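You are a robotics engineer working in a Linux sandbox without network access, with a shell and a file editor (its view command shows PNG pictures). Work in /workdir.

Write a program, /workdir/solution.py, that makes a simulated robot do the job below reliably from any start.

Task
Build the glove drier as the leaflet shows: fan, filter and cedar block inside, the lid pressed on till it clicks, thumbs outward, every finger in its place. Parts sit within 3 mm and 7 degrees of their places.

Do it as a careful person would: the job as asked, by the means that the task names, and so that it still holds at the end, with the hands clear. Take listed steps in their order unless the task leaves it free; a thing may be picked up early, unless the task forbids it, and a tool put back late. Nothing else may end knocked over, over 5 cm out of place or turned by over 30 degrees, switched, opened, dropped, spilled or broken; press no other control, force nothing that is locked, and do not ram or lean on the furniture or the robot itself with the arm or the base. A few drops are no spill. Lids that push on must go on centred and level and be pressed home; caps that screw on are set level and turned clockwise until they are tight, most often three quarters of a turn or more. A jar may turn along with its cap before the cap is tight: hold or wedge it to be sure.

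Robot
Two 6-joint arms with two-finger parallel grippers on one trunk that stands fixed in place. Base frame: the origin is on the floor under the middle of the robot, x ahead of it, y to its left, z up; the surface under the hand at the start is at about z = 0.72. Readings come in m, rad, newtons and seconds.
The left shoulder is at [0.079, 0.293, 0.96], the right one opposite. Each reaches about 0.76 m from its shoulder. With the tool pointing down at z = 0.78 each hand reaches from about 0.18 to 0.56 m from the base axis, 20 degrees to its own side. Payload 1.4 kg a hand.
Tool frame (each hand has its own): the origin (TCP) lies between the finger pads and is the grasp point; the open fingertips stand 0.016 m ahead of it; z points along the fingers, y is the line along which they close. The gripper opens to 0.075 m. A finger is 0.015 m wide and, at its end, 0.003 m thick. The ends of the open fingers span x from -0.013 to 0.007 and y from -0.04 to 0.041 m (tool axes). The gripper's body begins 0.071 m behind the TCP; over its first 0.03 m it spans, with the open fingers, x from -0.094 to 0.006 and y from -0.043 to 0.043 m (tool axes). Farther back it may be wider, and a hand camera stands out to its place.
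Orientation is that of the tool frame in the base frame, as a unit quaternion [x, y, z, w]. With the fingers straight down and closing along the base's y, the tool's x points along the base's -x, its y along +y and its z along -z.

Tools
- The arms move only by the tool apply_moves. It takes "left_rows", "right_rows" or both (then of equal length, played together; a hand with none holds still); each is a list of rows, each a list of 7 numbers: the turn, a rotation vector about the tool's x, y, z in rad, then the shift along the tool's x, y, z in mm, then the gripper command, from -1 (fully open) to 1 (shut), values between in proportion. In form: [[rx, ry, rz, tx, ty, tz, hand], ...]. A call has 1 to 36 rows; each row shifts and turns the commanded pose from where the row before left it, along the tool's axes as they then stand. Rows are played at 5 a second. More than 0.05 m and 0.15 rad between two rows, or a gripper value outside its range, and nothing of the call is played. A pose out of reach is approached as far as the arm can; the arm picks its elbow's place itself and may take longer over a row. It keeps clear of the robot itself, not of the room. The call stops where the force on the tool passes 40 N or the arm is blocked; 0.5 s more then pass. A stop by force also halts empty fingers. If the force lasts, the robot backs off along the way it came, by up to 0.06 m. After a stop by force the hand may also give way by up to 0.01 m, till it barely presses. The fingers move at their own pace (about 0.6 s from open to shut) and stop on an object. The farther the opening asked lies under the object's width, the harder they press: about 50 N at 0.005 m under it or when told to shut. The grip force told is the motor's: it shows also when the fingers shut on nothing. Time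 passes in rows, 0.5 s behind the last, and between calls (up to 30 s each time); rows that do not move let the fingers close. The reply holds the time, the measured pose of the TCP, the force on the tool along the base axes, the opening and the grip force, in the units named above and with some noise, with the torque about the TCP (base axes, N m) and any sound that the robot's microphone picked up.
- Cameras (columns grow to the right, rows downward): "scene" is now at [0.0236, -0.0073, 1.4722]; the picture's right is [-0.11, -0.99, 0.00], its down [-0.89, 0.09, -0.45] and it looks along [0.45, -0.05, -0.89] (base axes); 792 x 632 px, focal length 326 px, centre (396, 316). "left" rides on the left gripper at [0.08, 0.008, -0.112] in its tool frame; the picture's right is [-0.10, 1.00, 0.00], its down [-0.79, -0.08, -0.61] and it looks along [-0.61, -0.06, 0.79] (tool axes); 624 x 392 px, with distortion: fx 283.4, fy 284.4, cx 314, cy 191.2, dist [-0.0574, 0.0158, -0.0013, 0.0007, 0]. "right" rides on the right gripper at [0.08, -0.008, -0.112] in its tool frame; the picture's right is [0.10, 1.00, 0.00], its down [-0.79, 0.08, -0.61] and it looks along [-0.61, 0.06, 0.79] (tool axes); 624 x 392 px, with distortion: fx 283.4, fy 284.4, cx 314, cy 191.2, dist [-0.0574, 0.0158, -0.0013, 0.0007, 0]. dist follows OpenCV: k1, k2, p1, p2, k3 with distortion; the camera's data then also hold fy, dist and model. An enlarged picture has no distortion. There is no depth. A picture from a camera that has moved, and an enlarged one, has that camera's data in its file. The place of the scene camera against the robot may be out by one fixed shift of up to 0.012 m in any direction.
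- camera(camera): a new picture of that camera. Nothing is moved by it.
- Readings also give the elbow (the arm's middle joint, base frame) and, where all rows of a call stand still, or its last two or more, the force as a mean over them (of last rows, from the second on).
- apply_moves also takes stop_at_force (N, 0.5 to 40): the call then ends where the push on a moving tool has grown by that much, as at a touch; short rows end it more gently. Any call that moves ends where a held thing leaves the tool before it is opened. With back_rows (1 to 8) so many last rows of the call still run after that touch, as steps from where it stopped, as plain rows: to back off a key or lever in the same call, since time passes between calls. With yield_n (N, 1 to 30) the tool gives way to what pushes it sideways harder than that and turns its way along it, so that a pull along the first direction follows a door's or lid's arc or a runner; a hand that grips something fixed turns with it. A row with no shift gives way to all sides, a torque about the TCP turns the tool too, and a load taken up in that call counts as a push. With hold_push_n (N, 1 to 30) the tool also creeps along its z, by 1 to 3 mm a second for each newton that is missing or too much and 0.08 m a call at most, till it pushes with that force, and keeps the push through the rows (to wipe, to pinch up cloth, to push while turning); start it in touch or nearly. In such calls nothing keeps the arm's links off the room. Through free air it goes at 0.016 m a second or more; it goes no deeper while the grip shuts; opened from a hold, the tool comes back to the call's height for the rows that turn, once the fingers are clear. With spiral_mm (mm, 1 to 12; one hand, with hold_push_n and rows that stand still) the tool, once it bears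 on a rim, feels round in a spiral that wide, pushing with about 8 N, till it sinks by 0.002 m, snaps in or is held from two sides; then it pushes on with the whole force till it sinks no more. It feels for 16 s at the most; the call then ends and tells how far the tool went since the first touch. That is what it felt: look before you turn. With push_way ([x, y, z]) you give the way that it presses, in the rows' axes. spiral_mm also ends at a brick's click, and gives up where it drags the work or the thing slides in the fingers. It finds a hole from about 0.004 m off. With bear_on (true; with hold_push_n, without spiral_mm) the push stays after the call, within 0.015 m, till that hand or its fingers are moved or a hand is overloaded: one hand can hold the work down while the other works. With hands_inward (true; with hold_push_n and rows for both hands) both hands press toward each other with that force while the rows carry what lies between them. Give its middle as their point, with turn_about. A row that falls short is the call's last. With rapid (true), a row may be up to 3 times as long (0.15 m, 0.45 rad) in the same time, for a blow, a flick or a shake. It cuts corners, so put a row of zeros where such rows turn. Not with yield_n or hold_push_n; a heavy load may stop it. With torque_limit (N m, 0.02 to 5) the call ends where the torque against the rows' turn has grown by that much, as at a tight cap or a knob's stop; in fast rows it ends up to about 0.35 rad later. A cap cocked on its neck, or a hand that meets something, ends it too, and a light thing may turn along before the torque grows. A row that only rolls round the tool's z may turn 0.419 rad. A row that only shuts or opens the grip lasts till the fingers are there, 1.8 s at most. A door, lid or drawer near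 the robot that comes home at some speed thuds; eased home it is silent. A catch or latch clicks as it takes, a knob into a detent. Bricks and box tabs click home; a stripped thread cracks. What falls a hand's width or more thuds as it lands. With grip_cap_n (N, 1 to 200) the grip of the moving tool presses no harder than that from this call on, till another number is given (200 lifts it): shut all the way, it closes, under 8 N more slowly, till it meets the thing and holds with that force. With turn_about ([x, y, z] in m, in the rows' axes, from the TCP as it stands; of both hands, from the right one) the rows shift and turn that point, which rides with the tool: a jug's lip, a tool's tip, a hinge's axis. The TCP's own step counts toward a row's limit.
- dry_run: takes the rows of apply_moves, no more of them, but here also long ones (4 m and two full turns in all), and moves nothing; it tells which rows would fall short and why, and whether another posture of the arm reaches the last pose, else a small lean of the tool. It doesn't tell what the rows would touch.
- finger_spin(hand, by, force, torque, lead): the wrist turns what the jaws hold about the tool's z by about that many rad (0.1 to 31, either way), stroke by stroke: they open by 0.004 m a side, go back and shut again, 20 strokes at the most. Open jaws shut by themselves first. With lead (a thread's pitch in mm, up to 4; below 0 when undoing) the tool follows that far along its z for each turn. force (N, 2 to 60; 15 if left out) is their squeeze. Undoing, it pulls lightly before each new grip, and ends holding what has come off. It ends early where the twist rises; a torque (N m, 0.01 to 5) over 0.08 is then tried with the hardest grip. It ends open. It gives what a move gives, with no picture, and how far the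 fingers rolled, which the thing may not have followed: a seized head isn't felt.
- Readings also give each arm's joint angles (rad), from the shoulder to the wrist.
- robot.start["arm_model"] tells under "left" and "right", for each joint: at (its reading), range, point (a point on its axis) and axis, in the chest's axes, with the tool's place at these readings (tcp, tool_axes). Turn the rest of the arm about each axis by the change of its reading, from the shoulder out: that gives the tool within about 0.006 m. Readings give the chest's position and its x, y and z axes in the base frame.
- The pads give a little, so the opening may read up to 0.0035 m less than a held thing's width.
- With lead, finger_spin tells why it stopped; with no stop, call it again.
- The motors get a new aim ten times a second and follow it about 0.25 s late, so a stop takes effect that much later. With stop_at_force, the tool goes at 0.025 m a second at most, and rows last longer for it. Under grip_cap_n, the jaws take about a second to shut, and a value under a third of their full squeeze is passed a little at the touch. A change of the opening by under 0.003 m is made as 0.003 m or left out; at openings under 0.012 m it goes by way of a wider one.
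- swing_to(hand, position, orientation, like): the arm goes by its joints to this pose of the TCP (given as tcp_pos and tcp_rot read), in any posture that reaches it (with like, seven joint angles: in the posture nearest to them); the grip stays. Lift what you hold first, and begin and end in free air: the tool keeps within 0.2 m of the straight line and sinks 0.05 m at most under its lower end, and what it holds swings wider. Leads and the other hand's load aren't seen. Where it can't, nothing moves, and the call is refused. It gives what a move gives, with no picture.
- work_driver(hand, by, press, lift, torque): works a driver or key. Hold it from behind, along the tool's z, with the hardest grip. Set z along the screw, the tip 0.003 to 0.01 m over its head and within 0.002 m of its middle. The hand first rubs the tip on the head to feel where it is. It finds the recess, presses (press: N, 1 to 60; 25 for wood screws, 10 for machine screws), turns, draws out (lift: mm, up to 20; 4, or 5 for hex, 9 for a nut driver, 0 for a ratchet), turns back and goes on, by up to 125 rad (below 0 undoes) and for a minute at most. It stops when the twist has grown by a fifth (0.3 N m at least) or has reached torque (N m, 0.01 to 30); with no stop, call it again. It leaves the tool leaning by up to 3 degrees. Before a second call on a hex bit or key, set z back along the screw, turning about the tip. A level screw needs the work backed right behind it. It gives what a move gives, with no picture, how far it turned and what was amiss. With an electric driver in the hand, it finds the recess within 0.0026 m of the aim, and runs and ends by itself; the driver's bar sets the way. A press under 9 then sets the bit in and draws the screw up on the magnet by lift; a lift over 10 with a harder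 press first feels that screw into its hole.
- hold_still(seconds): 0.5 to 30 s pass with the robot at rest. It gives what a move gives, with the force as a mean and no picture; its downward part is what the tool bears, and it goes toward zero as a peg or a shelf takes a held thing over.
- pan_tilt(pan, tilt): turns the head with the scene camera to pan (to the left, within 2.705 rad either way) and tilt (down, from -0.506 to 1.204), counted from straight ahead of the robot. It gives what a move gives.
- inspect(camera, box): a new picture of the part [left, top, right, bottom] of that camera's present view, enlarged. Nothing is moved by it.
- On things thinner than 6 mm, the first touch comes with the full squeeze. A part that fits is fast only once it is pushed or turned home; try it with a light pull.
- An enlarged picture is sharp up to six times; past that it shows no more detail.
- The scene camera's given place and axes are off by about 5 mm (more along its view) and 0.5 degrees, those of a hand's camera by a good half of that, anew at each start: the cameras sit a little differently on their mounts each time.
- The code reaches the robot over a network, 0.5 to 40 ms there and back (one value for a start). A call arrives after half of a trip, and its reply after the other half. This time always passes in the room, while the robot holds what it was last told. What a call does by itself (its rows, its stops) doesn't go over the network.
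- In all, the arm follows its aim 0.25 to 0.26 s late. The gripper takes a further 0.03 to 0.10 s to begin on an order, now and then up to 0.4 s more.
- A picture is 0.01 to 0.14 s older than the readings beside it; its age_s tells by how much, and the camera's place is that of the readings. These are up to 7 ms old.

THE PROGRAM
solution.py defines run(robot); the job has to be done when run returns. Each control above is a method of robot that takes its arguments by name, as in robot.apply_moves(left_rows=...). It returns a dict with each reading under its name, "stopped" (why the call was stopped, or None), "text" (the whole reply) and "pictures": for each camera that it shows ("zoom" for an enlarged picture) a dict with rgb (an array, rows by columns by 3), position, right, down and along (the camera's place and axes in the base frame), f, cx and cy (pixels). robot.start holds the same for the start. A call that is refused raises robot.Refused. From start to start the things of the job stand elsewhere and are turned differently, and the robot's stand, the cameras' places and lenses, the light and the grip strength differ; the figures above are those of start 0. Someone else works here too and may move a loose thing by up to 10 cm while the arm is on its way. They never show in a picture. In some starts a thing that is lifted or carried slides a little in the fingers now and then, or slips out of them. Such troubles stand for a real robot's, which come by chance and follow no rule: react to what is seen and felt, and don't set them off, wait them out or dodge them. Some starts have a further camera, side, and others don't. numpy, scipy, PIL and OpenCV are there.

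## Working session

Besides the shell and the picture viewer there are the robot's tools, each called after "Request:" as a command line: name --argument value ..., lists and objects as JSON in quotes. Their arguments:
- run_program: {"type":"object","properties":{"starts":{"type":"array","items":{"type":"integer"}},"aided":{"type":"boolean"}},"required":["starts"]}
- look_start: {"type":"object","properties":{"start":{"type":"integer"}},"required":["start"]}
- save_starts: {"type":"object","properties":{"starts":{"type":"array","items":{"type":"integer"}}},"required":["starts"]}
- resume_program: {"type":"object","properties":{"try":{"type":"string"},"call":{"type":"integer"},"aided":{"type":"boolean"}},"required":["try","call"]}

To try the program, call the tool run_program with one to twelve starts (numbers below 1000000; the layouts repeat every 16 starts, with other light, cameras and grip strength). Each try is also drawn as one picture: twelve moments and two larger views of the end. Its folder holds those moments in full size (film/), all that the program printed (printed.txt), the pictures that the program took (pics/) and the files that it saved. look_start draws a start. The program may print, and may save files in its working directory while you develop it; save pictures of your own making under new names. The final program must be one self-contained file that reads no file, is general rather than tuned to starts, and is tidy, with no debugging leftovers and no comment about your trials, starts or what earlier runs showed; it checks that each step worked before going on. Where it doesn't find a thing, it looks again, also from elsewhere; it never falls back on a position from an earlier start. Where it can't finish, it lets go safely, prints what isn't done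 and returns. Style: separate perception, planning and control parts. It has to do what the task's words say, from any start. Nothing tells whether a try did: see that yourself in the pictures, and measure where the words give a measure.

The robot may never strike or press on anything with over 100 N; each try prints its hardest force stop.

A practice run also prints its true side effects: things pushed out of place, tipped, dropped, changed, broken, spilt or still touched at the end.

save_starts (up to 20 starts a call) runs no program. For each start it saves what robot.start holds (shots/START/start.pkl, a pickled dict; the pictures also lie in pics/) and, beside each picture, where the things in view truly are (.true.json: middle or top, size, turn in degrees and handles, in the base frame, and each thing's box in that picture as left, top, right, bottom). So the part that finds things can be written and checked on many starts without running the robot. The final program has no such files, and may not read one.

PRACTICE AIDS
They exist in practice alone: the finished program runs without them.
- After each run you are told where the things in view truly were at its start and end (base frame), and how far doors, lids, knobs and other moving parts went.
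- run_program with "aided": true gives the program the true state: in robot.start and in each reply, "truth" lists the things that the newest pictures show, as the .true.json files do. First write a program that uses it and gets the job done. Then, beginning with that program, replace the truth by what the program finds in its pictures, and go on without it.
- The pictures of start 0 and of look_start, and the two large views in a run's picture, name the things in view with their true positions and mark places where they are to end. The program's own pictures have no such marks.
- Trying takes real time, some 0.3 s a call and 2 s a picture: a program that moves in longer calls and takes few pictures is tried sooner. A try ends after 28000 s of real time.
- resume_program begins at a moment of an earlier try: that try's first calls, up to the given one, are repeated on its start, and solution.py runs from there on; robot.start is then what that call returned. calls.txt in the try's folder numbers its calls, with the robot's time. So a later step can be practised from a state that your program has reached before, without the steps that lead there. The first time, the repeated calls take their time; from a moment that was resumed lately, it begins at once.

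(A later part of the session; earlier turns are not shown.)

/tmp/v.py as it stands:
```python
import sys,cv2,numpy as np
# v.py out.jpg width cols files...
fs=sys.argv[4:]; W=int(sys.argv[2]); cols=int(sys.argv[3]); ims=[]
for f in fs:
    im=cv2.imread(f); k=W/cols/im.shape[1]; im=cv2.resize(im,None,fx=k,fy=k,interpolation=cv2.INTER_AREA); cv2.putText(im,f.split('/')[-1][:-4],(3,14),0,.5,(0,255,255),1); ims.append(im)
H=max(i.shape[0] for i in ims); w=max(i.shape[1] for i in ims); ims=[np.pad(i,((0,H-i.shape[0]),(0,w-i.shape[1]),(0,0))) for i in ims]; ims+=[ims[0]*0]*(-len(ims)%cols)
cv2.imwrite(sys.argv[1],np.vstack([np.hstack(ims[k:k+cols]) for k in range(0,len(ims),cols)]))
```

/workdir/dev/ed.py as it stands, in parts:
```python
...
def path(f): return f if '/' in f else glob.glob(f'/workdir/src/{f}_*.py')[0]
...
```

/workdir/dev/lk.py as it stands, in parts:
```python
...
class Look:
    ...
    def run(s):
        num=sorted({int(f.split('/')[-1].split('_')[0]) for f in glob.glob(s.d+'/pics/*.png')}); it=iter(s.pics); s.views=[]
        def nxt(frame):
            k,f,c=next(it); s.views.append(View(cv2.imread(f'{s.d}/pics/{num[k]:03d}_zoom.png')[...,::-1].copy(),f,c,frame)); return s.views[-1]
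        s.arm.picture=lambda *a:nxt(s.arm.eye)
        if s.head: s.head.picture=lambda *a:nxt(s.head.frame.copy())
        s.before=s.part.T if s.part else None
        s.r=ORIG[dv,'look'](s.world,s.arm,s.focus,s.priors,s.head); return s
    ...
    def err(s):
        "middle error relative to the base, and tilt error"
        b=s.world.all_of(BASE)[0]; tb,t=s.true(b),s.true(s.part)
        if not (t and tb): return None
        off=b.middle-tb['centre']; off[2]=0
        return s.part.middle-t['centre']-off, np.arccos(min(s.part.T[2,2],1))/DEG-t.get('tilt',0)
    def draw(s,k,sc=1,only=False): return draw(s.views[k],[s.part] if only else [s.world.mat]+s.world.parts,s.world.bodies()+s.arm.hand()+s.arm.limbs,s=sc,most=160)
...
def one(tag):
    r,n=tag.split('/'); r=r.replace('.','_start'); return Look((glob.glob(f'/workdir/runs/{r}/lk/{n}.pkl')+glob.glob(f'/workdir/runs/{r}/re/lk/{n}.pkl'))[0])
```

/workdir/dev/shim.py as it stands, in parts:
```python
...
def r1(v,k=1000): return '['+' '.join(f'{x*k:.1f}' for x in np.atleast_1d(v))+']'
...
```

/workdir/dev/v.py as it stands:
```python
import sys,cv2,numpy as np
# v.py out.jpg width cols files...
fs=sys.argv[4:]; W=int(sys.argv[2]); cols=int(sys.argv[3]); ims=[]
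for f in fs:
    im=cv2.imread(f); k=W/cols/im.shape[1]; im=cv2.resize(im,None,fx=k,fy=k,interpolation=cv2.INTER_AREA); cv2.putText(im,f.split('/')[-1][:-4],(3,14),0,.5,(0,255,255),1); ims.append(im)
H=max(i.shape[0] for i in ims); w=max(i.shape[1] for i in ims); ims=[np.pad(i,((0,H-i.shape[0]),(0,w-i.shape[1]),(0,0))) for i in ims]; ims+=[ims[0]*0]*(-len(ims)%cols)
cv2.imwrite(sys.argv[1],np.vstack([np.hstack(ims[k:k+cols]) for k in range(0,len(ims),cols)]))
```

```bash
cd /workdir; cat src/d_fitting.py; cat dev/lk.py
```

```text
# ======================================================================================
# Perception: fitting the models to the edges in pictures
# ======================================================================================

class View:
    """A picture without distortion and the frame of the camera that took it.

    Blur makes white seem to reach into black by `bleed` pixels.
    """

    bleed = .8

    def __init__(self, image, f, centre, frame):
        self.image, self.f, self.centre, self.frame = image, f, np.array(centre, float), frame
        self.size = np.array(image.shape[1::-1])
        self._blurred = {}

    @staticmethod
    def mount(picture):
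        """The camera's pose as the robot reports it."""
        axes = np.array([picture["right"], picture["down"], picture["along"]], float).T
        return pose(Rotation.from_matrix(axes).as_matrix(), picture["position"])

    @classmethod
    def of(cls, picture, frame):
        return cls(picture["rgb"], picture["f"], (picture["cx"] - .5, picture["cy"] - .5), frame)

    def project(self, points):
        local = carry(inv(self.frame.T), points)
        return self.f * local[..., :2] / np.maximum(local[..., 2:], 1e-3) + self.centre

    def rays(self, pixels):
        flat = (np.asarray(pixels, float) - self.centre) / self.f
        return unit(np.concatenate([flat, np.ones(flat.shape[:-1] + (1,))], -1)) @ self.frame.T[:3, :3].T

    def at_height(self, pixels, z):
        ways, origin = self.rays(pixels), self.frame.T[:3, 3]
        return origin + ways * (z - origin[2]) / ways[..., 2:]

    def shows(self, pixels, margin=3):
        return ((pixels > margin) & (pixels < self.size - 1 - margin)).all(-1)

    def box_round(self, points, margin, most_zoom):
        """A part of the picture, of the same proportions, that holds the points."""
        pixels = np.clip(self.project(points), 0, self.size)
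        low, high = pixels.min(0) - margin, pixels.max(0) + margin
        size = np.round(self.size * np.clip(((high - low) / self.size).max(), 1 / most_zoom, 1))
        corner = np.round(np.clip((low + high - size) / 2, 0, self.size - size))
        return [*corner, *(corner + size)]

    def shrunk(self, k):
        w, h = self.size // k
        small = cv2.resize(self.image[:h * k, :w * k], (w, h), interpolation=cv2.INTER_AREA)
        view = View(small, self.f / k, (self.centre + .5) / k - .5, self.frame)
        view.bleed = self.bleed / k
        return view

    def cropped(self, points, margin):
        pixels = self.project(points)
        low = np.clip(pixels.min(0) - margin, 0, self.size - 8).astype(int)
        high = np.clip(pixels.max(0) + margin, low + 8, self.size).astype(int)
        return View(self.image[low[1]:high[1], low[0]:high[0]], self.f, self.centre - low, self.frame)

    def paint(self, mask, shape, T, value=1):
        """Fill the silhouette of a shape at a pose into a mask."""
        for solid in shape.bulk:
            local = carry(inv(self.frame.T) @ T, solid.corners)
            if local[:, 2].min() < .02:
                local = cut_at_depth(local, .02)
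            if len(local):
                pixels = np.clip(self.f * local[:, :2] / local[:, 2:] + self.centre, -3e4, 3e4)
                outline = cv2.convexHull(pixels.astype(np.float32))
                cv2.fillConvexPoly(mask, np.round(outline * 8).astype(np.int32), value, cv2.LINE_4, 3)
        return mask

    def colours(self, pixels, blur=.8):
        """Colours at an array (rows, columns, 2) of pixels."""
        if blur not in self._blurred:
            self._blurred[blur] = cv2.GaussianBlur(self.image.astype(np.float32), (0, 0), blur)
        return cv2.remap(self._blurred[blur], pixels.astype(np.float32), None, cv2.INTER_LINEAR,
                         borderMode=cv2.BORDER_REPLICATE)


def cut_at_depth(points, depth):
    """Points whose hull is the part of the given points' hull that lies beyond a depth."""
    far, near = points[points[:, 2] >= depth], points[points[:, 2] < depth]
    share = (far[:, None, 2:] - depth) / (far[:, None, 2:] - near[:, 2:])
    return np.vstack([far, (far[:, None] + share * (near - far[:, None])).reshape(-1, 3)])


def shaded(colours, normals):
    """Light comes from above: faces look the darker the less they face up, and dark ones the more so."""
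    side = .42 + .25 * (colours.mean(1, keepdims=True) / 228) ** 2
    return colours * (side + (1 - side) * np.maximum(normals[:, 2:], -.3))


def surest_change(inner, behind):
    """The step in colour from a body to what is behind it, in the direction that a shadow on the latter spoils least.

    Also tells where a shadow can turn the step round.
    """
    plain, alike = behind - inner, (inner * behind).sum(1) / (behind ** 2).sum(1)
    way, fickle = unit(plain), np.ones(len(inner), bool)
    for deepest in (.6, .35):
        shadowed = behind * np.clip(alike, deepest, 1)[:, None] - inner
        clear = norm(shadowed) > 25
        way[clear], fickle[clear] = unit(shadowed[clear]), False
    return way * (plain * way).sum(1)[:, None], fickle


def cast_rays(origin, ways, scene, own=None, own_solid=None):
    """Distance, expected colour and index of the first body that each ray meets."""
    distance, colour, which = np.full(len(ways), np.inf), np.full((len(ways), 3), 170.), np.full(len(ways), -1)
    for index, body in enumerate(scene):
        T, shape = body.T, body.shape
        to_middle = carry(T, shape.centre) - origin
        near = np.flatnonzero(to_middle @ to_middle - np.maximum(ways @ to_middle, 0) ** 2 < shape.reach ** 2)
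        if len(near):
            skip = np.full(len(near), -1) if own is None else np.where(own[near] == index, own_solid[near], -1)
            t, solid, normal = shape.cast((origin - T[:3, 3]) @ T[:3, :3], ways[near] @ T[:3, :3], skip)
            first = t < distance[near]
            distance[near[first]], which[near[first]] = t[first], index
            colour[near[first]] = shaded(shape.colours[solid[first]], normal[first] @ T[:3, :3].T)
    return distance, colour, which


class Outline:
    """The edge points of some bodies that a view should show, with the change of colour across each."""

    def __init__(self, view, bodies, scene, most=260):
        self.view, self.bodies = view, bodies
        scene = list(bodies) + [b for b in scene if b not in bodies]
        origin = view.frame.T[:3, 3]
        parts = [self._edges_of(index, body, origin, 2 * most) for index, body in enumerate(bodies)]
        own, solid, local, world, outward, inner, outer, rim = (np.concatenate(c) for c in zip(*parts))
        aim = world + outward * np.where(rim, .3 * MM, 0)[:, None] - origin
        distance, behind, _ = cast_rays(origin, unit(aim), scene, own, solid)
        change, fickle = surest_change(inner, behind)
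        change = np.where(rim[:, None], change, outer - inner)
        keep = np.flatnonzero((distance > norm(aim) - 1.6 * MM) & (norm(change) > 18))
        keep = np.concatenate([self._thinned(keep[own[keep] == index], most) for index in range(len(bodies))])
        self.own, self.local, self.rim, self.fickle = own[keep], local[keep], rim[keep], (fickle & rim)[keep]
        self.trust = np.where(rim & (distance < norm(aim) + 2 * MM), .25, 1.)[keep]   # shadows blur contact lines
        self.change, self.contrast = unit(change[keep]), norm(change[keep])
        world, outward = world[keep], outward[keep]
        self.normal = unit(view.project(world + outward * .1 * MM) - view.project(world))
        along = unit(view.project(world + np.cross(unit(world - origin), outward) * .1 * MM) - view.project(world))
        self.normal = unit(self.normal - along * (self.normal * along).sum(1)[:, None])
        self.pixels_per_m = view.f / norm(world - origin)

    @staticmethod
    def _thinned(indices, most):
        return indices if len(indices) <= most else indices[np.linspace(0, len(indices) - 1, most).astype(int)]

    def _edges_of(self, index, body, origin, most):
        shape, T = body.shape, body.T
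        R = T[:3, :3]
        to_eye = unit((origin - T[:3, 3]) @ R - shape.edge_points)
        facing = np.einsum("nkc,nc->nk", shape.edge_normals, to_eye) * np.where(shape.edge_bare, 1, 0)
        seen = facing > 1e-6
        sharp = (shape.edge_normals[:, 0] * shape.edge_normals[:, 1]).sum(1) < .8
        plain = shape.edge_radius < 1.6 * MM
        rim = seen[:, 0] != seen[:, 1]
        use = np.flatnonzero(rim | (seen.all(1) & sharp & plain & (facing.min(1) > .12)))
        use = use[self.view.shows(self.view.project(carry(T, shape.edge_points[use])))]
        use = self._thinned(use, 2 * most)
        rim, front = rim[use], facing[use].argmax(1)
        near, far = shape.edge_normals[use, front], shape.edge_normals[use, 1 - front]
        outward = unit(np.cross(shape.edge_ways[use], to_eye[use]))
        outward *= np.sign((outward * (far - near * (near * far).sum(1)[:, None])).sum(1) + 1e-12)[:, None]
        buried = ~shape.edge_bare[use].all(1)
        bulge = np.where(buried[:, None], near, np.where(rim[:, None], outward, unit(near + far)))
        local = shape.edge_points[use] + bulge * shape.edge_radius[use, None]
        colour = shape.colours[shape.edge_solid[use]]
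        return (np.full(len(use), index), shape.edge_solid[use], local, carry(T, local), outward @ R.T,
                shaded(colour, near @ R.T), shaded(colour, far @ R.T), rim)

    def __len__(self):
        return len(self.own)

    def world(self):
        points = np.empty_like(self.local)
        for index, body in enumerate(self.bodies):
            points[self.own == index] = carry(body.T, self.local[self.own == index])
        return points

    def response(self, pixels, span, blur):
        """Strength of the expected colour step at whole-pixel offsets along each normal."""
        offsets = np.arange(-span - 1, span + 2)[None, :, None] * self.normal[:, None]
        along = self.normal[:, None, ::-1] * [1, -1]
        colours = sum(self.view.colours(pixels[:, None] + offsets + along * k, blur) for k in (-1.3, 0, 1.3)) / 3
        level = np.einsum("nkc,nc->nk", colours, self.change)
        steps = (level[:, 2:] - level[:, :-2]) * (.9 + blur) / self.contrast[:, None]
        return np.where(self.fickle[:, None], np.abs(steps), steps)

    def match(self, spread):
        """For each point, where along its normal the likeliest edge lies, and how clear it is."""
        pixels = self.view.project(self.world())
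        span = int(np.ceil(2.2 * spread)) + 2
        strength = self.response(pixels, span, .8)
        before, here, after = strength[:, :-2], strength[:, 1:-1], strength[:, 2:]
        peak = (here >= before) & (here > after) & (here * self.contrast[:, None] > 7) & (here > .1)
        offset = np.arange(1 - span, span) + .5 * (before - after) / np.minimum(before - 2 * here + after, -1e-6)
        merit = np.where(peak, np.minimum(here, .7) * np.exp(-.5 * (offset / spread) ** 2), 0)
        rows, best = np.arange(len(self)), merit.argmax(1)
        found = (merit[rows, best] > 0) & self.view.shows(pixels)
        offset = np.where(found, offset[rows, best], 0)
        before, after = self.view.colours(pixels + (offset + [[-2.5], [2.5]])[..., None] * self.normal).sum(-1)
        offset += self.view.bleed * (after - before) / (after + before + 1)
        clarity = np.where(found, np.minimum(here[rows, best] * self.contrast / 30, 1) * self.trust, 0)
        return (pixels * self.normal).sum(1) + offset, offset, clarity

    def agreement(self, within=1.5):
        """For each body: the share of its points that have an edge close by, and their number."""
        if not len(self):
            return [(0., 0)] * len(self.bodies)
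        _, offset, clarity = self.match(within)
        good = (clarity > 0) & (np.abs(offset) < within)
        weight = np.minimum(self.contrast, 70) * self.trust
        mine = [self.own == index for index in range(len(self.bodies))]
        return [(float((good * weight)[m].sum() / max(weight[m].sum(), 1)), int(m.sum())) for m in mine]

    def support(self):
        """The weight of the points that have an edge near them and that of all, with rare directions counting more."""
        if not len(self):
            return 0., 0.
        _, offset, clarity = self.match(2.5)
        sector = np.round(np.arctan2(*self.normal.T) / (30 * DEG)).astype(int) % 12
        weight = np.minimum(self.contrast, 70) * self.trust
        weight /= np.sqrt(np.bincount(sector, weight)[sector])
        return weight @ ((clarity > 0) * np.exp(-(offset / (1.6 + .35 * MM * self.pixels_per_m)) ** 4)), weight.sum()

    def scores(self, pixels, blur):
        """How well each of many placements (trials, points, 2) of the points lies on edges."""
        step = self.normal * max(blur, 1)
        across = self.view.colours(pixels + step, blur) - self.view.colours(pixels - step, blur)
        strength = np.einsum("tnc,nc->tn", across, self.change) / np.minimum(self.contrast, 110)
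        return (np.clip(strength, -.1, .55) * self.view.shows(pixels)).mean(1)


def support(sights):
    """How much of the traced bodies' outlines is found in the pictures, and how much of them should show."""
    return np.sum([Outline(*sight, 160).support() for sight in sights], 0)


class Prior:
    """Says that a frame is free to be fitted, and how far it may be from where it is now believed to be.

    `place` and `angle` are standard deviations, as one number or one for each of the given `axes`
    (default: the world's), about the point `pivot` of the frame.
    """

    def __init__(self, frame, place, angle, axes=None, pivot=None):
        self.frame = frame
        pivot = (np.zeros(3) if frame.shape is None else frame.shape.centre) if pivot is None else pivot
        self.handle = pose(frame.T[:3, :3].T @ (np.eye(3) if axes is None else axes), pivot)
        self.mean = frame.local @ self.handle
        self.sigma = np.maximum(np.r_[np.broadcast_to(place, 3), np.broadcast_to(angle, 3)], 1e-6)
        self.information = np.diag(self.sigma ** -2)

    @classmethod
    def from_covariance(cls, frame, covariance):
        """For a covariance in the frame's own axes, about its origin."""
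        prior = cls(frame, *np.sqrt(np.diag(covariance)).reshape(2, 3), frame.T[:3, :3], np.zeros(3))
        prior.information = np.linalg.inv(covariance)
        return prior

    def offset(self):
        return twist(self.mean, self.frame.local @ self.handle)

    def step(self, x):
        self.frame.local = rigid(twisted(self.frame.local @ self.handle, x) @ inv(self.handle))


def edge_jacobian(outline, world, priors):
    """How each edge point moves along its normal, in pixels, as the free frames move."""
    camera = outline.view.frame.T
    local = carry(inv(camera), world)
    pull = np.c_[outline.normal, -(outline.normal * local[:, :2]).sum(1) / local[:, 2]]
    pull = (pull * outline.view.f / local[:, 2:]) @ camera[:3, :3].T
    J = np.zeros((len(world), 6 * len(priors)))
    for k, prior in enumerate(priors):
        sign = np.array([float(body.hangs_from(prior.frame)) for body in outline.bodies])[outline.own]
        sign = sign - outline.view.frame.hangs_from(prior.frame)
        if sign.any():
            T = prior.frame.T @ prior.handle
            J[:, 6 * k:6 * k + 3] = pull @ T[:3, :3] * sign[:, None]
            J[:, 6 * k + 3:6 * k + 6] = np.cross(world - T[:3, 3], pull) @ T[:3, :3] * sign[:, None]
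    return J


def normal_equations(outline, rows, weight):
    """Sums of products of the rows, allowing for each body to look a little swollen or shrunk."""
    rims = (outline.own == np.arange(len(outline.bodies))[:, None]) * outline.rim * weight
    swell = .3 ** 2 + (.15 * MM * np.median(outline.pixels_per_m)) ** 2
    shared = rims @ rows
    return rows.T @ (rows * weight[:, None]) - shared.T @ (shared / (rims.sum(1) + 1 / swell)[:, None])


def fit(sights, priors, spreads=(6, 3.5, 2, 1.3), most=260):
    """Move the free frames till the models' edges lie on those of the pictures.

    Each sight is (view, bodies to trace, bodies that may hide or back them). Returns the
    covariance of the result, in the priors' coordinates.
    """
    count = 6 * len(priors)
    H = np.eye(count)
    for level, spread in enumerate(spreads):
        if level % 2 == 0 or level == len(spreads) - 1:
            outlines = [o for o in (Outline(*sight, most) for sight in sights) if len(o)]
        for _ in range(2):
            matches = [outline.match(spread) for outline in outlines]
            for _ in range(2):
                H, g = np.zeros((count, count)), np.zeros(count)
                for k, prior in enumerate(priors):
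                    H[6 * k:6 * k + 6, 6 * k:6 * k + 6] = prior.information
                    g[6 * k:6 * k + 6] = -prior.information @ prior.offset()
                for outline, (goal, _, clarity) in zip(outlines, matches):
                    world = outline.world()
                    miss = goal - (outline.view.project(world) * outline.normal).sum(1)
                    crowd = np.maximum(np.bincount(outline.own)[outline.own] / 40, 1)
                    variance = (.35 + .12 * spread) ** 2 + (.1 * MM * outline.pixels_per_m) ** 2
                    weight = clarity / (1 + (miss / (.6 * spread)) ** 2) ** 2 / crowd / variance
                    equations = normal_equations(outline, np.c_[edge_jacobian(outline, world, priors), miss], weight)
                    H += equations[:-1, :-1]
                    g += equations[:-1, -1]
                x = np.linalg.solve(H, g)
                for k, prior in enumerate(priors):
                    prior.step(x[6 * k:6 * k + 6])
    return np.linalg.inv(H)


def search(sights, prior, trials, blur=2.):
    """Try many offsets (rows of six, in the prior's coordinates) of one frame and keep the best."""
    score, points = np.zeros(len(trials)), 0
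    T = prior.frame.T @ prior.handle
    turns = Rotation.from_rotvec(trials[:, 3:]).as_matrix()
    for view, bodies, scene in sights:
        outline = Outline(view, bodies, scene, max(300 // len(bodies), 40))
        if not len(outline):
            continue
        local = carry(inv(T), outline.world())
        points += len(outline)
        for first in range(0, len(trials), 1000):
            some = slice(first, first + 1000)
            if view.frame.hangs_from(prior.frame):
                tried = (local - trials[some, None, :3]) @ turns[some]
            else:
                tried = local @ turns[some].transpose(0, 2, 1) + trials[some, None, :3]
            score[some] += outline.scores(view.project(carry(T, tried)), blur) * len(outline)
    score = score / max(points, 1) - .002 * ((trials / prior.sigma) ** 2).sum(1)
    prior.step(trials[score.argmax()])
    return score.max()


def grid(*ranges):
    """All combinations of six offsets, each given as 0 or as (reach, step)."""
    axes = [np.arange(-round(r[0] / r[1]), round(r[0] / r[1]) + 1) * r[1] if r else [0.] for r in ranges]
    return np.stack(np.meshgrid(*axes), -1).reshape(-1, 6)
# offline looks: Look(path).run()
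import sys; sys.path.insert(0,'/workdir/dev')
from shim import *
import shim
class Look:
        s.path=path; s.world,s.arm,s.focus,s.priors,s.head,s.seat=load(path); s.pics,s.truth,s.c1,s.c2=pickle.load(REST[0])
        s.d=path.split('/lk/')[0].removesuffix('/re'); s.tag=s.d.split('/')[-1].replace('_start','.')+'/'+path[-7:-4]
        s.arm.limbs[-1]=Frame(None,s.arm.eye,CAMERA)
        s.part=s.priors[0].frame if s.priors else None; s.held=s.part is not None and s.part is s.arm.held
    def run(s):
        num=sorted({int(f.split('/')[-1].split('_')[0]) for f in glob.glob(s.d+'/pics/*.png')}); it=iter(s.pics); s.views=[]
        def nxt(frame):
            k,f,c=next(it); s.views.append(View(cv2.imread(f'{s.d}/pics/{num[k]:03d}_zoom.png')[...,::-1].copy(),f,c,frame)); return s.views[-1]
        s.arm.picture=lambda *a:nxt(s.arm.eye)
        if s.head: s.head.picture=lambda *a:nxt(s.head.frame.copy())
        s.before=s.part.T if s.part else None
        s.r=ORIG[dv,'look'](s.world,s.arm,s.focus,s.priors,s.head); return s
    def true(s,p):
        c=[t for t in s.truth or [] if TK.get(t['name']) is p.kind]
        t=c and min(c,key=lambda t:norm(t['centre']-p.middle)); return t if t and norm(t['centre']-p.middle)<.04 else None
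    def err(s):
        "middle error relative to the base, and tilt error"
        b=s.world.all_of(BASE)[0]; tb,t=s.true(b),s.true(s.part)
        if not (t and tb): return None
        off=b.middle-tb['centre']; off[2]=0
        return s.part.middle-t['centre']-off, np.arccos(min(s.part.T[2,2],1))/DEG-t.get('tilt',0)
    def draw(s,k,sc=1,only=False): return draw(s.views[k],[s.part] if only else [s.world.mat]+s.world.parts,s.world.bodies()+s.arm.hand()+s.arm.limbs,s=sc,most=160)
def looks(*pats):
    for p in pats:
        for f in sorted(glob.glob(f'/workdir/runs/{p}/lk/*.pkl')+glob.glob(f'/workdir/runs/{p}/re/lk/*.pkl')): yield Look(f)
def one(tag):
    r,n=tag.split('/'); r=r.replace('.','_start'); return Look((glob.glob(f'/workdir/runs/{r}/lk/{n}.pkl')+glob.glob(f'/workdir/runs/{r}/re/lk/{n}.pkl'))[0])
```

```bash
cd /workdir; cat src/g_control.py; cat dev/blk.py; python dev/blk.py 034.84/148 034.84/149 034.84/150 034.84/151 | cut -c1-220 | head -40
```

```text
# ======================================================================================
# Control: an arm with soft joints
# ======================================================================================

class Arm:
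    """One arm: its readings, its commanded posture and the frames that ride on its tool.

    Each joint is a spring toward the commanded angle and comes to rest short of it by its friction,
    so the command is kept ahead by that much, and by what it takes to exert a wanted force.
    """

    STIFFNESS = np.array([78, 78, 82, 11, 11, 11.])
    FRICTION = np.array([6, 5, 9, 10.5, 9, 10]) * 1e-3
    FRICTION_PER_NM = np.array([0, 2.6, 1, 5, 5, 0]) * 1e-3
    SHOULDER = 1

    def __init__(self, robot, name):
        self.robot, self.name, self.side = robot, name, SIDES[name]
        self.q = self._posture(robot.start)
        self.aim, self.bias, self.roughness = self.q, np.zeros(6), np.ones(6)
        self.model = Calibration(self.side, self.q)
        self.tool = Frame()
        self.eye = Frame(inv(tool_pose(self.q, self.side)) @ View.mount(robot.start["pictures"][name]), self.tool)
        self.fingers = [Frame(None, self.tool, shape, "finger") for shape in FINGERS]
        self.body = Frame(None, self.tool, GRIPPER, "gripper")
        self.limbs = [Frame(None, None, shape) for shape in LIMBS.values()] + [Frame(None, self.eye, CAMERA)]
        self.opening, self.held, self.heard, self.failures = OPEN, None, "", []
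        self._take(robot.start)

    @property
    def rest(self):
        """A posture beside the trunk that leaves the whole table in the scene camera's view."""
        return np.array([.3 * self.side, -.1, 1.6, 1.45, np.pi / 2, .3 * self.side])

    @property
    def parked(self):
        return np.abs(self.q - self.rest).max() < .1

    def hand(self):
        return self.fingers + [self.body]

    def load(self):
        """Points over what the hand holds, in the tool's axes."""
        return self.held and carry(self.held.local, self.held.shape.skin(7 * MM))

    def grasp(self):
        """How the hand now holds its part."""
        return Grasp(inv(self.held.local), self.width + MM, 0.)

    def _as_told(self, q):
        """Joint angles in this program's sense from the robot's, or the other way round."""
        return q * [-1, 1, 1, 1, -1, -1] + [0, 0, 0, 0, np.pi, 0] if self.side > 0 else q

    def _posture(self, reply):
        """The joint angles, sharpened by the finer reading of the tool's pose."""
        q = self._as_told(np.delete(np.array(reply[self.name + "_joint angles"], float), 2))
        T, R = tool_pose(q, self.side), Rotation.from_quat(reply[self.name + "_tcp_rot"]).as_matrix()
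        miss = np.r_[reply[self.name + "_tcp_pos"] - T[:3, 3], rotvec(R @ T[:3, :3].T)]
        weight = np.r_[[6.] * 3, [.6] * 3]
        J = jacobian(q, self.side) * weight[:, None]
        return q + np.linalg.solve(J.T @ J + np.eye(6), J.T @ (miss * weight))

    def _take(self, reply):
        self.reply, self.q, self.width = reply, self._posture(reply), reply[self.name + "_width"]
        self.heard += str(reply.get("heard") or "")
        self.model.advance(self.q)
        frames = self.model.frames(self.q)
        self.tool.T = frames[-1]
        for limb, link in zip(self.limbs, LIMBS):
            limb.T = frames[link]
        for side, finger in zip((1, -1), self.fingers):
            finger.local = shift(0, side * self.width / 2, 0)

    def _row(self, step=np.zeros(6)):
        return [*map(float, step[3:]), *map(float, step[:3] / MM), float(1 - 2 * self.opening / OPEN)]

    def _move(self, rows, **options):
        try:
            self._take(self.robot.apply_moves(**{self.name + "_rows": rows}, **options))
        except self.robot.Refused as refusal:
            self.take_up_command()
            raise Trouble(f"the {self.name} arm refuses to move: {refusal}")

    def allows(self, postures):
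        """Whether the robot would let the arm go through these postures without meeting its own body."""
        poses = tool_pose(np.vstack([self.aim, postures]), self.side)
        try:
            text = self.robot.dry_run(**{self.name + "_rows": [self._row(twist(*pair)) for pair in zip(poses, poses[1:])]})["text"]
        except self.robot.Refused:
            return True
        return "would meet" not in text or (len(postures) == 1 and "another posture" in text)

    def play(self, aims, **options):
        """Command the postures, one a row."""
        rows, poses = [], tool_pose(np.vstack([self.aim, aims]), self.side)
        for A, B in zip(poses, poses[1:]):
            step = twist(A, B)
            parts = int(max(norm(step[:3]) / .048, norm(step[3:]) / .145)) + 1
            between = [blend(A, B, k / parts) for k in range(parts + 1)]
            rows += [self._row(step) for step in map(twist, between, between[1:])]
        for first in range(0, len(rows), 36):
            self._move(rows[first:first + 36], **options)
            stopped = self.reply["stopped"]
            if stopped or "out of reach" in self.reply["text"]:
                self.take_up_command()
                if stopped or norm(twist(tool_pose(self.q, self.side), poses[-1])[:3]) > 15 * MM:
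                    raise Trouble(f"the {self.name} arm was stopped: {stopped or 'out of reach'}")
                return
        self.aim = aims[-1]

    def take_up_command(self):
        """Command the present posture outright, so that the command is known again."""
        T = tool_pose(self.q, self.side)
        self.aim = self.q
        try:
            self._take(self.robot.swing_to(hand=self.name, position=T[:3, 3].tolist(),
                                           orientation=Rotation.from_matrix(T[:3, :3]).as_quat().tolist(),
                                           like=np.insert(self._as_told(self.q), 2, 0).tolist()))
        except self.robot.Refused as refusal:
            note(f"the {self.name} arm keeps its old command: {refusal}")

    def _reachable(self, aim):
        return np.clip(aim, JOINT_RANGE[:, 0] + [0, 0, .3, 0, .1, 0] + .005, JOINT_RANGE[:, 1] - .005)

    def friction(self, q, torques=0.):
        """How far each joint's command has to lead it, while it exerts these torques."""
        load = np.abs(torques - gravity_torques(q, self.side))
        return self.roughness * (self.FRICTION + self.FRICTION_PER_NM * load)

    @property
    def lead(self):
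        return self.aim - self.q - self.bias

    def follow(self, path, free=True):
        """Go along postures, one a row, leading each joint by its friction in the way that it turns."""
        steps = np.diff(np.vstack([self.q, path]), axis=0)
        lead, aims, before = self.lead, [], self.q
        for q, step, coming, friction in zip(path, steps, np.vstack([steps[1:], np.zeros(6)]), self.friction(path)):
            lead = np.clip(lead + 14 * step, -friction, friction)
            aims.append(self._reachable(q + self.bias + lead + coming * [0, 0, 0, .4, .4, .4]))
        for q in path[:-2]:
            self.model.advance(q)
        self.play(np.array(aims + aims[-1:]))
        way = np.sign(steps[-3:].sum(0))
        slid = ((self.q - before) * way > .01) & (lead * way > .95 * friction) & free
        surprise = np.where(slid, np.clip(self.lead - way * friction, -.01, .01), 0)
        self.bias = self.bias + .15 * surprise
        self.roughness = np.clip(self.roughness + .08 * surprise * way / friction, .4, 3)

    def nudge(self, step):
        """Turn joints by a little each. The others are left slack; one that is stuck is urged on harder."""
        way = np.sign(step)
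        lead = np.maximum(np.abs(step) + .85 * self.friction(self.q), self.lead * way + .002)
        self.play(self._reachable(self.q + self.bias + way * lead)[None])

    def posture_for(self, tool):
        q = self.model.readings(tool)
        if np.any(joint_room(q) < -.02):
            raise Trouble(f"the {self.name} arm can't reach")
        return q

    def travel(self, q, obstacles):
        """Go to a posture by a way that is clear. A stop of the other arm resets a parked one's command, too."""
        if self.parked:
            self.take_up_command()
        self.follow(plan_path(self, q, obstacles, max(self.opening, self.width), self.load()))

    def glide(self, tool, pace=8 * MM, free=True):
        """Move the tool in a straight line, by `pace` a row."""
        step = twist(self.tool.T, tool)
        count = int(max(norm(step[:3]), norm(step[3:]) * .15) / pace) + 2
        shares = np.sin(np.linspace(0, np.pi / 2, count + 1)[1:]) * .5 + np.linspace(0, 1, count + 1)[1:] * .5
        self.follow(self.posture_for(np.array([twisted(self.tool.T, step * share) for share in shares])), free)

    def _motions(self, point):
        """Shift of a point that rides on the tool, and the tool's turn, for each joint."""
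        J = jacobian(self.q, self.side)
        J[:3] += np.cross(J[3:].T, self.tool.T[:3, :3] @ point).T
        return J

    def settle(self, tool, point, within, angle, above=0., height=1.5 * MM, tries=8):
        """Stand so that `lower` by `above` brings a point riding on the tool to where that pose would put it.

        The wrist's joints make the finer steps, so the others are moved only where they have to be.
        """
        for attempt in range(tries + 1):
            J = self._motions(point)
            slant = J[:, self.SHOULDER] / J[2, self.SHOULDER]
            miss = np.r_[carry(tool, point) - carry(self.tool.T, point), rotvec(tool[:3, :3] @ self.tool.T[:3, :3].T)]
            weigh = np.eye(6)
            weigh[:2, 2] = -slant[:2]
            weigh /= np.r_[within, within, height, angle, angle, angle][:, None]
            miss, J = weigh @ (miss + slant * above), weigh @ J
            if max(norm(miss[:2]), *np.abs(miss[2:])) < 1 or attempt == tries:
                return attempt < tries
            stress = np.array([3, 3, 1, 1, 1, 1.])[:, None]
            for joints in ([3, 4, 5], [1, 3, 4, 5], [0, 3, 4, 5], [0, 1, 3, 4, 5], list(range(6))):
                step = np.zeros(6)
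                step[joints] = np.linalg.lstsq(J[:, joints] * stress, miss * stress[:, 0], rcond=1e-3)[0]
                if np.abs(miss - J @ step).max() < .85:
                    break
            self.nudge(step * (np.abs(J * step).max(0) > .45))

    def lower(self, by, rows=3):
        """Sink by the shoulder joint alone, so that the way is exact however unevenly the joint slides."""
        step = np.zeros(6)
        step[self.SHOULDER] = -by / jacobian(self.q, self.side)[2, self.SHOULDER]
        start = self.q + self.bias + np.sign(step) * self.friction(self.q)
        self.play(self._reachable(np.linspace(start, start + step, rows + 1)[1:]))

    def rock(self, axis, point, angle, middle):
        """Turn to and fro by an angle either side of `middle`, keeping up what the tool presses with.

        The axis is one of the room's and goes through a point riding on the tool.
        """
        step = np.linalg.solve(self._motions(point), np.r_[0, 0, 0, axis])
        swing = step * angle + np.sign(step * angle) * self.friction(self.q) * [0, 0, 0, 0, 0, 1]
        shares = np.array([.4, .7, 1, .6, .2, -.2, -.6, -1, -.6, -.2, 0, .1])
        self.play(self._reachable(self.aim + step * middle + np.outer(shares, swing)))

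    def back_away(self):
        """Draw the empty hand back, unless it is parked."""
        for way in () if self.parked else (0, 1):
            tool = backed_off(self.tool.T, way, 40 * MM)
            if joint_room(self.model.readings(tool)) > 0:
                return self.glide(tool)

    def bear(self, force, at, most=.095):
        """In contact, exert as much of a force at a point of the room as a command at most so far off can bring about."""
        torques = jacobian(self.q, self.side).T @ np.r_[force, np.cross(at - self.tool.T[:3, 3], force)]
        bend = torques / self.STIFFNESS
        bend *= min(most / norm(jacobian(self.q, self.side)[:3] @ bend), 1)
        self.play(np.linspace(self.aim, self._reachable(self.q + self.bias + bend), 6)[1:])

    def push(self, way, force, rows, **options):
        """Creep along a way of the room till the tool pushes with a force, and let off again."""
        self._move([self._row()] * rows, hold_push_n=float(force), push_way=(way @ self.tool.T[:3, :3]).tolist(), **options)
        self.take_up_command()

    def set_grip(self, opening, squeeze=200):
        """Open or shut the fingers and wait for them."""
        self.opening = opening
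        self.play(np.array([self.aim] * 2), grip_cap_n=squeeze)
        for _ in range(4):
            before = self.width
            if abs(self.width - opening) < 1.5 * MM:
                break
            self.play(np.array([self.aim]))
            if abs(self.width - before) < .3 * MM:
                break

    def picture(self, points=None):
        """The hand camera's whole view, or an enlarged part of it that holds the points."""
        whole = self.robot.start["pictures"][self.name]
        view = View.of(whole, self.eye)
        box = [0, 0, *view.size] if points is None else view.box_round(points, 14, 5)
        return View.of(self.robot.inspect(camera=self.name, box=[int(v) for v in box])["pictures"]["zoom"], self.eye)
# the log block round a look: blk.py 034.80/027 ...
import sys,re
for tag in sys.argv[1:]:
    r,n=tag.split('/'); s=open(f'/workdir/runs/{r.replace(".","_start")}/log.txt').read()
    b=next(b for b in s.split('\n== ') if f'[{int(n)}] tool' in b).split('\n'); k=next(i for i,l in enumerate(b) if f'[{int(n)}] tool' in l)
    print('#',tag,re.sub(r'@\[.*?\]| cpu.*','',b[0]))
    for l in b[k:k+12]:
        l=re.sub(r'tool \S+ ag | y-?\d+\.0','',l).strip(); print('  ',l[:120])
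        if 'seated' in l or '!!' in l: break
# 034.84/148 left index finger t=1283 medium finger left z[-0.3 0.0 -1.0] y[-0.0 -1.0 -0.0] 
   [148] 0.78 0.77/320 d 0.3/0.1  e-t[-0.7 -0.2 0.9] t0
   [149] 0.65 0.47/316 d 2.6/0.5  e-t[-1.0 -0.3 19.1] t0
   [150] 0.82 0.55/320 d 0.3/0.3 p[-11.0 -5.3 28.0] r[0.3 -2.5 0.4] e-t[-0.2 -0.1 17.8] t1
   [151] 0.66 0.60/320 d 0.1/0.2 p[-9.2 -6.5 24.8] r[2.1 -1.0 0.6] e-t[-0.2 0.7 17.6] t5
   [152] 0.81 0.59/320 d 0.6/0.1 p[-9.8 -6.8 19.6] r[2.2 -0.5 -2.0] e-t[1.3 0.7 18.1] t8
   [153] 0.82 0.60/320 d 0.4/0.1 p[-9.8 -6.0 29.6] r[1.0 0.8 -2.1] e-t[1.4 0.8 17.4] t8
   [154] 0.81 0.59/320 d 0.2/0.1 p[-11.5 -4.8 21.9] r[0.6 -2.5 -0.5] e-t[1.5 1.7 17.8] t8
   [155] 0.82 0.56/320 d 0.3/0.2 p[-8.0 -9.3 20.0] r[1.7 0.2 -0.2] e-t[2.2 2.6 17.4] t12
   [156] 0.84 0.60/320 d 0.2/0.1 p[-3.0 -11.2 30.7] r[1.2 3.6 -0.5] e-t[2.4 2.7 17.8] t12
   [157] 0.82 0.58/320 d 0.3/0.1 p[-3.4 -12.0 24.9] r[2.3 -0.5 0.0] e-t[1.3 2.7 18.0] t11
   [158] 0.78 0.52/320 d 0.1/0.2 p[-5.4 -10.7 20.0] r[0.2 -0.9 -0.5] e-t[1.2 3.6 17.3] t13
   [159] 0.80 0.57/320 d 0.2/0.2 p[-5.1 -10.3 29.5] r[-1.8 -0.4 -0.5] e-t[1.2 3.5 17.3] t14
# 034.84/149 left index finger t=1283 medium finger left z[-0.3 0.0 -1.0] y[-0.0 -1.0 -0.0] 
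   [149] 0.65 0.47/316 d 2.6/0.5  e-t[-1.0 -0.3 19.1] t0
   [150] 0.82 0.55/320 d 0.3/0.3 p[-11.0 -5.3 28.0] r[0.3 -2.5 0.4] e-t[-0.2 -0.1 17.8] t1
   [151] 0.66 0.60/320 d 0.1/0.2 p[-9.2 -6.5 24.8] r[2.1 -1.0 0.6] e-t[-0.2 0.7 17.6] t5
   [152] 0.81 0.59/320 d 0.6/0.1 p[-9.8 -6.8 19.6] r[2.2 -0.5 -2.0] e-t[1.3 0.7 18.1] t8
   [153] 0.82 0.60/320 d 0.4/0.1 p[-9.8 -6.0 29.6] r[1.0 0.8 -2.1] e-t[1.4 0.8 17.4] t8
   [154] 0.81 0.59/320 d 0.2/0.1 p[-11.5 -4.8 21.9] r[0.6 -2.5 -0.5] e-t[1.5 1.7 17.8] t8
   [155] 0.82 0.56/320 d 0.3/0.2 p[-8.0 -9.3 20.0] r[1.7 0.2 -0.2] e-t[2.2 2.6 17.4] t12
   [156] 0.84 0.60/320 d 0.2/0.1 p[-3.0 -11.2 30.7] r[1.2 3.6 -0.5] e-t[2.4 2.7 17.8] t12
   [157] 0.82 0.58/320 d 0.3/0.1 p[-3.4 -12.0 24.9] r[2.3 -0.5 0.0] e-t[1.3 2.7 18.0] t11
   [158] 0.78 0.52/320 d 0.1/0.2 p[-5.4 -10.7 20.0] r[0.2 -0.9 -0.5] e-t[1.2 3.6 17.3] t13
   [159] 0.80 0.57/320 d 0.2/0.2 p[-5.1 -10.3 29.5] r[-1.8 -0.4 -0.5] e-t[1.2 3.5 17.3] t14
   [160] 0.79 0.53/320 d 0.1/0.1 p[-4.4 -11.2 23.2] r[0.9 -0.2 -0.2] e-t[1.4 4.0 17.3] t13
# 034.84/150 left index finger t=1283 medium finger left z[-0.3 0.0 -1.0] y[-0.0 -1.0 -0.0] 
   [150] 0.82 0.55/320 d 0.3/0.3 p[-11.0 -5.3 28.0] r[0.3 -2.5 0.4] e-t[-0.2 -0.1 17.8] t1
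   [151] 0.66 0.60/320 d 0.1/0.2 p[-9.2 -6.5 24.8] r[2.1 -1.0 0.6] e-t[-0.2 0.7 17.6] t5
   [152] 0.81 0.59/320 d 0.6/0.1 p[-9.8 -6.8 19.6] r[2.2 -0.5 -2.0] e-t[1.3 0.7 18.1] t8
   [153] 0.82 0.60/320 d 0.4/0.1 p[-9.8 -6.0 29.6] r[1.0 0.8 -2.1] e-t[1.4 0.8 17.4] t8
   [154] 0.81 0.59/320 d 0.2/0.1 p[-11.5 -4.8 21.9] r[0.6 -2.5 -0.5] e-t[1.5 1.7 17.8] t8
   [155] 0.82 0.56/320 d 0.3/0.2 p[-8.0 -9.3 20.0] r[1.7 0.2 -0.2] e-t[2.2 2.6 17.4] t12
   [156] 0.84 0.60/320 d 0.2/0.1 p[-3.0 -11.2 30.7] r[1.2 3.6 -0.5] e-t[2.4 2.7 17.8] t12
   [157] 0.82 0.58/320 d 0.3/0.1 p[-3.4 -12.0 24.9] r[2.3 -0.5 0.0] e-t[1.3 2.7 18.0] t11
   [158] 0.78 0.52/320 d 0.1/0.2 p[-5.4 -10.7 20.0] r[0.2 -0.9 -0.5] e-t[1.2 3.6 17.3] t13
   [159] 0.80 0.57/320 d 0.2/0.2 p[-5.1 -10.3 29.5] r[-1.8 -0.4 -0.5] e-t[1.2 3.5 17.3] t14
   [160] 0.79 0.53/320 d 0.1/0.1 p[-4.4 -11.2 23.2] r[0.9 -0.2 -0.2] e-t[1.4 4.0 17.3] t13
   [161] 0.79 0.51/320 d 0.1/0.1 p[-5.2 -10.9 20.1] r[0.5 -0.7 -0.5] e-t[1.6 3.9 16.4] t15
# 034.84/151 left index finger t=1283 medium finger left z[-0.3 0.0 -1.0] y[-0.0 -1.0 -0.0] 
```

```bash
cd /workdir; cat > /tmp/t1.py <<'E'
import sys; sys.path.insert(0,'/workdir/dev')
from lk import *
ims=[]
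for t in ('034.84/149','034.84/150'):
    l=one(t).run(); print(t,l.err())
    ims+=[l.draw(1,only=True),l.draw(2,only=True)]
import cv2
for k,im in enumerate(ims): cv2.imwrite(f'/tmp/i{k}.jpg',im[...,::-1])
E
python /tmp/t1.py && python dev/v.py /tmp/o.jpg 620 2 /tmp/i0.jpg /tmp/i1.jpg /tmp/i2.jpg /tmp/i3.jpg; cat dev/slips.py
```

```text
034.84/149 (array([-0.0008,  0.    ,  0.0191]), np.float64(0.3531018545435554))
034.84/150 (array([-0.0003,  0.0003,  0.0178]), np.float64(-0.30623744867940084))
# true motion of parts in the fingers between held looks: slips.py glob
import sys; sys.path.insert(0,'/workdir/dev')
from lk import *
for d in sorted(glob.glob('/workdir/runs/'+sys.argv[1])):
    prev=None; out=[]
    for l in looks(d.split('/')[-1]):
        t=l.held and l.true(l.part); b=l.world.all_of(BASE)[0]; tb=l.true(b)
        if not (t and tb): prev=None; continue
        p=carry(inv(l.arm.tool.T),t['centre']+(b.middle-tb['centre'])*[1,1,0])
        if prev and norm((p-prev[0])[::2])>.003: out.append(f"{l.tag[-3:]} {l.part.name[:5]} {l.c2.split('.')[-1][:5]} {r1(p-prev[0])} t{prev[1]}>{t['tilt']};")
        prev=p,t['tilt']
    print(d[-11:],*out)
```

View /tmp/o.jpg

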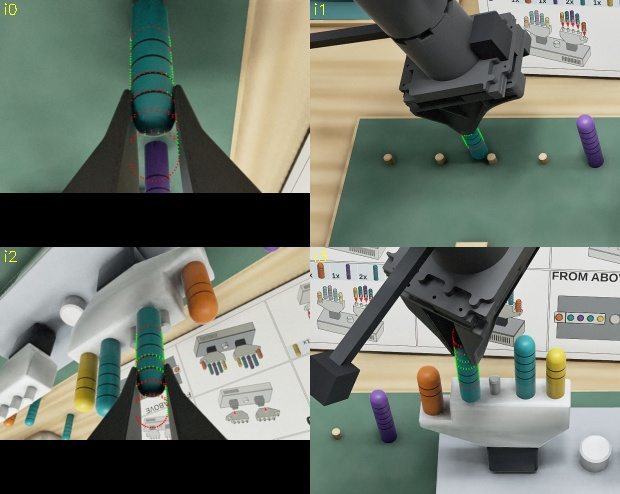

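```bash
cd /workdir; cat > /tmp/t1.py <<'E'
import sys; sys.path.insert(0,'/workdir/dev')
from lk import *
import dv
osup=dv.support
def sup(s):
    r=osup(s); p=s[0][1][0]; print('   sup',np.round(r,1),round(r[0]/r[1],2),r1(p.local[:3,3]), [np.round(osup([x]),1) for x in s]); return r
dv.support=sup
for t in ('034.84/149','034.84/150','034.84/151'):
    l=one(t).run(); print(t,l.err())
E
python /tmp/t1.py; sed -n 1,140p src/b_models.py
```

```text
   sup [260.5 612.4] 0.43 [12.1 -0.1 43.5] [array([101. , 247.2]), array([ 93.8, 247.2]), array([ 65.7, 117.9])]
   sup [256.2 606.4] 0.42 [12.0 -0.1 43.3] [array([101.4, 246.3]), array([ 88.7, 246.3]), array([ 66.1, 113.7])]
   sup [256.2 606.4] 0.42 [12.0 -0.1 43.3] [array([101.5, 246.3]), array([ 88.6, 246.3]), array([ 66.1, 113.7])]
034.84/149 (array([-0.0008,  0.    ,  0.0191]), np.float64(0.3531018545435554))
   sup [375.4 744.6] 0.5 [10.6 -0.0 43.3] [array([137.5, 267.9]), array([120.7, 267.9]), array([117.2, 208.8])]
   sup [365.9 744.8] 0.49 [10.6 -0.0 43.5] [array([136.9, 267.4]), array([119. , 267.4]), array([110.1, 209.9])]
   sup [364.8 744.8] 0.49 [10.6 -0.0 43.5] [array([135.9, 267.4]), array([118.9, 267.4]), array([110. , 209.9])]
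034.84/150 (array([-0.0003,  0.0003,  0.0178]), np.float64(-0.30623744867940084))
   sup [411.2 737.8] 0.56 [11.3 0.3 41.6] [array([139. , 265.2]), array([149.9, 265.2]), array([122.3, 207.4])]
   sup [413.1 736.2] 0.56 [11.2 0.3 41.6] [array([142.1, 264.4]), array([149. , 264.4]), array([122.1, 207.4])]
   sup [412.  736.2] 0.56 [11.2 0.3 41.6] [array([142.1, 264.4]), array([148.6, 264.4]), array([121.3, 207.4])]
034.84/151 (array([-0.0004,  0.0011,  0.0176]), np.float64(-1.1775060899367826))
# ======================================================================================
# Models: the parts, their surroundings and the gripper (sizes in mm)
# ======================================================================================

WHITE, GREY, BLACK = (228, 228, 226), (175, 175, 178), (46, 46, 48)
WOOD, FELT = (192, 164, 117), (75, 99, 80)
MAT_THICKNESS = 9 * MM
OPEN = 75 * MM


def peg(radius, low, high, at=(0, 0)):
    return lathe([(radius, low), (radius, high - 1), (radius - 1, high)], at, 16)


def spigot(x, y, low, high, at=(0, 0)):
    return np.r_[box(x, y, (low, high - 1.2)), box(x - 1.2, y - 1.2, (high - 1.2, high))] + (*at, 0)


def mat_shape():
    solids = [Solid(box((-230.3, 110), 440.3, (-9, -.1)), WOOD), Solid(box((-226.2, 105.8), 436.2, (-1, 0)), FELT)]
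    for side in (1, -1):
        solids += [Solid(peg(4, 0, 10, (55, side * y)), WOOD) for y in range(195, 400, 50)]
        solids.append(Solid(spigot(8.6, 14.6, 0, 12.2, (-45, side * 300)), WOOD))
    solids += [Solid(box((-165, -125), (y - 3, y + 3), (0, 8.2)), WOOD) for y in (-362.4, -378)]
    return Shape(solids, 3 * MM)


def base_shape():
    solids = [Solid(box(51, 136, (0, 8)), WHITE, traced=False), Solid(lathe([(19, 8), (19, 12.2)], sides=32), BLACK),
              Solid(peg(2.6, 12.2, 34.3), (120, 120, 120))]
    for s in (1, -1):
        solids += [Solid(box((s * 50.8, s * 55), 140, (0, 46)), WHITE, .6),
                   Solid(box(55, (s * 135.8, s * 140), (0, 46)), WHITE, .6),
                   Solid(box(18.5, (88 + s * 25.6, 88 + s * 28.5), (8, 16)), WHITE)]
        for t in (1, -1):
            solids += [Solid(box((t * 15.6, t * 18.5), (88 + s * 12.2, 88 + s * 25.6), (8, 16)), WHITE),
                       Solid(box((t * 43, t * 50.8), (-80 + s * 4.3, -80 + s * 8.5), (8, 35.3)), WHITE)]
    return Shape(solids, 2 * MM)


def lid_shape():
    solids = [Solid(box(55, 140, (0, 4)), GREY, .6), Solid(box(50.5, 135.5, (-7, 0)), GREY, traced=False),
              Solid(lathe([(14, 4), (14, 22.4), (12.2, 24.2)], sides=32), WHITE)]
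    for y in (72, -72):
        solids += [Solid(spigot(9, 15, 4, 22, (0, y)), (150, 150, 153)),
                   Solid(box(4.9, (y - 10.9, y + 10.9), (21, 22.05)), BLACK, paint=True)]
    return Shape(solids, 2 * MM)


def wrist_shape():
    return Shape([Solid(box(15, 22, (0, 40.2)), BLACK, 4.7), Solid(spigot(9, 15, 40.2, 58), (66, 66, 68))])


def palm_shape():
    foot = box(14, 21.8, (0, 5.4))
    solids = [Solid(np.r_[foot, box(14, 48, (31, 61))], WHITE, .6),
              Solid(np.r_[foot, box(14, (21.8, 75.2), (29.7, 37))], WHITE, .6),
              Solid(peg(4.4, 37, 54, (0, 64.2)), WHITE)]
    return Shape(solids + [Solid(peg(4.4, 61, 78, (0, y)), WHITE) for y in (-36, -12, 12, 36)])


def filter_shape():
    mesh = [Solid(box(46.9, (s * 3, s * 4.05), (3.6, 26.4)), (205, 205, 208), paint=True) for s in (1, -1)]
    return Shape([Solid(box(50.5, 4, (0, 30)), (45, 125, 200), .5)] + mesh)


def fan_shape():
    return Shape([Solid(lathe([(28, 0), (28, 24)], sides=48), BLACK),
                  Solid(lathe([(22, 23), (22, 24.05)], sides=32), (22, 22, 22), paint=True)])


def tube_shape(radius, height, colour):
    dome = [(radius * np.cos(a), height - radius * (1 - np.sin(a))) for a in np.radians([0, 18, 36, 54, 72, 86])]
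    rings = [Solid(lathe([(radius + .05, z - .5), (radius + .05, z + .5)]), (25, 25, 25), paint=True)
             for z in np.arange(25, height - radius, 9)]
    return Shape([Solid(lathe([(radius, 0)] + dome), colour)] + rings)


def finger_shape(side):
    """A finger in the tool's axes, with its pad at y = 0."""
    def cut(z, back, front, inner, outer):
        return box((back, front), (side * inner, side * outer), (z, z))

    tip, waist, root = cut(15.4, -5.7, 6.5, 0, 2.8), cut(-12, -29, 7.4, .8, 7.1), cut(-54, -62, 8.8, 2.7, 23)
    heel = np.r_[root, cut(-66, -90, 8, 2.7, 24), cut(-49, -90, -62, 2.7, 22), cut(-38, -60, -50, 2.7, 17)]
    return Shape([Solid(np.r_[tip, waist], BLACK), Solid(np.r_[waist, root], BLACK), Solid(heel, BLACK, traced=False)], MM)


def block(x, y, z, colour=BLACK):
    """A box that only hides things or stands in the way."""
    return Shape([Solid(box(x, y, z), colour, traced=False)])


FINGERS = [finger_shape(1), finger_shape(-1)]
GRIPPER = Shape([Solid(points, BLACK, traced=False) for points in (
    box((-94, 8), 45, (-92, -66)), lathe([(31, -170), (31, -92)], (-44, 0), 12), box((-96, -70), 20, (-122, -92)))])
CAMERA_MOUNT = Shape([Solid(np.r_[box((66, 104), 24, (-136, -98)), box((-20, 0), 14, (-135, -110))], BLACK, traced=False)])
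CAMERA = Shape([Solid(points, BLACK, traced=False) for points in (
    box(13, 13, (-26, -1)), np.r_[box(6, 5, 5) + (0, 0, -13), box(6, 5, 5) + (0, 83, 51)])])
LIMBS = {1: block(45, 45, (0, 300)), 2: block((-45, 285), 45, (-20, 105)), 3: block(42, 42, (-110, 30))}
PLATE = Shape([Solid(box((-300, 154), 407, (885, 893)), (70, 70, 70))])
TRUNK = Shape([Solid(box((-300, 157), 412, (865, 897)), BLACK, traced=False),
               Solid(box((-300, 140), 407, (0, 850)), BLACK, traced=False)])


class Grasp:
    """Where the tool stands in a part's axes, how wide the part is there and what speaks against it.

    A `rough` one leaves it open how the part comes to sit in the fingers.
    """

    def __init__(self, T, width, cost, rough=False):
        self.T, self.width, self.cost, self.rough = T, width, cost, rough


FINGERTIP = box((-5.7, 6.5), 0, (15.4, 15.4))


def grasps_across(axis, width, spots, angles, cost=0., down=-Z, bite=None):
    """Grasps that close along `axis` on the spots, coming in at the given angles from the direction `down`.

    With `bite`, the fingers take hold by their very tips, which go only so far past the spot in that direction.
    """
    grasps = []
    for spot, angle, sign in itertools.product(spots, angles, (1, -1)):
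        y, z = axis * sign, rot(axis * angle * DEG) @ down
        R, tcp = np.c_[np.cross(y, z), y, z], np.array(spot, float)
        if bite is not None:
            tcp -= z * 10
            tcp += down * (bite - ((tcp - spot + FINGERTIP @ R.T) @ down).max())
        grasps.append(Grasp(pose(R, tcp * MM), width * MM, cost))
    return grasps


def grasps_on_corners(axis, width, middle, corners, cost, bite):
    """Fingertip grasps from all round the corners of a box's section, which are given from its middle."""
    return [grasp for corner in corners
            for grasp in grasps_across(axis, width, [np.add(middle, corner)], leans(55, 5), cost, -unit(np.sign(corner)), bite)]
```

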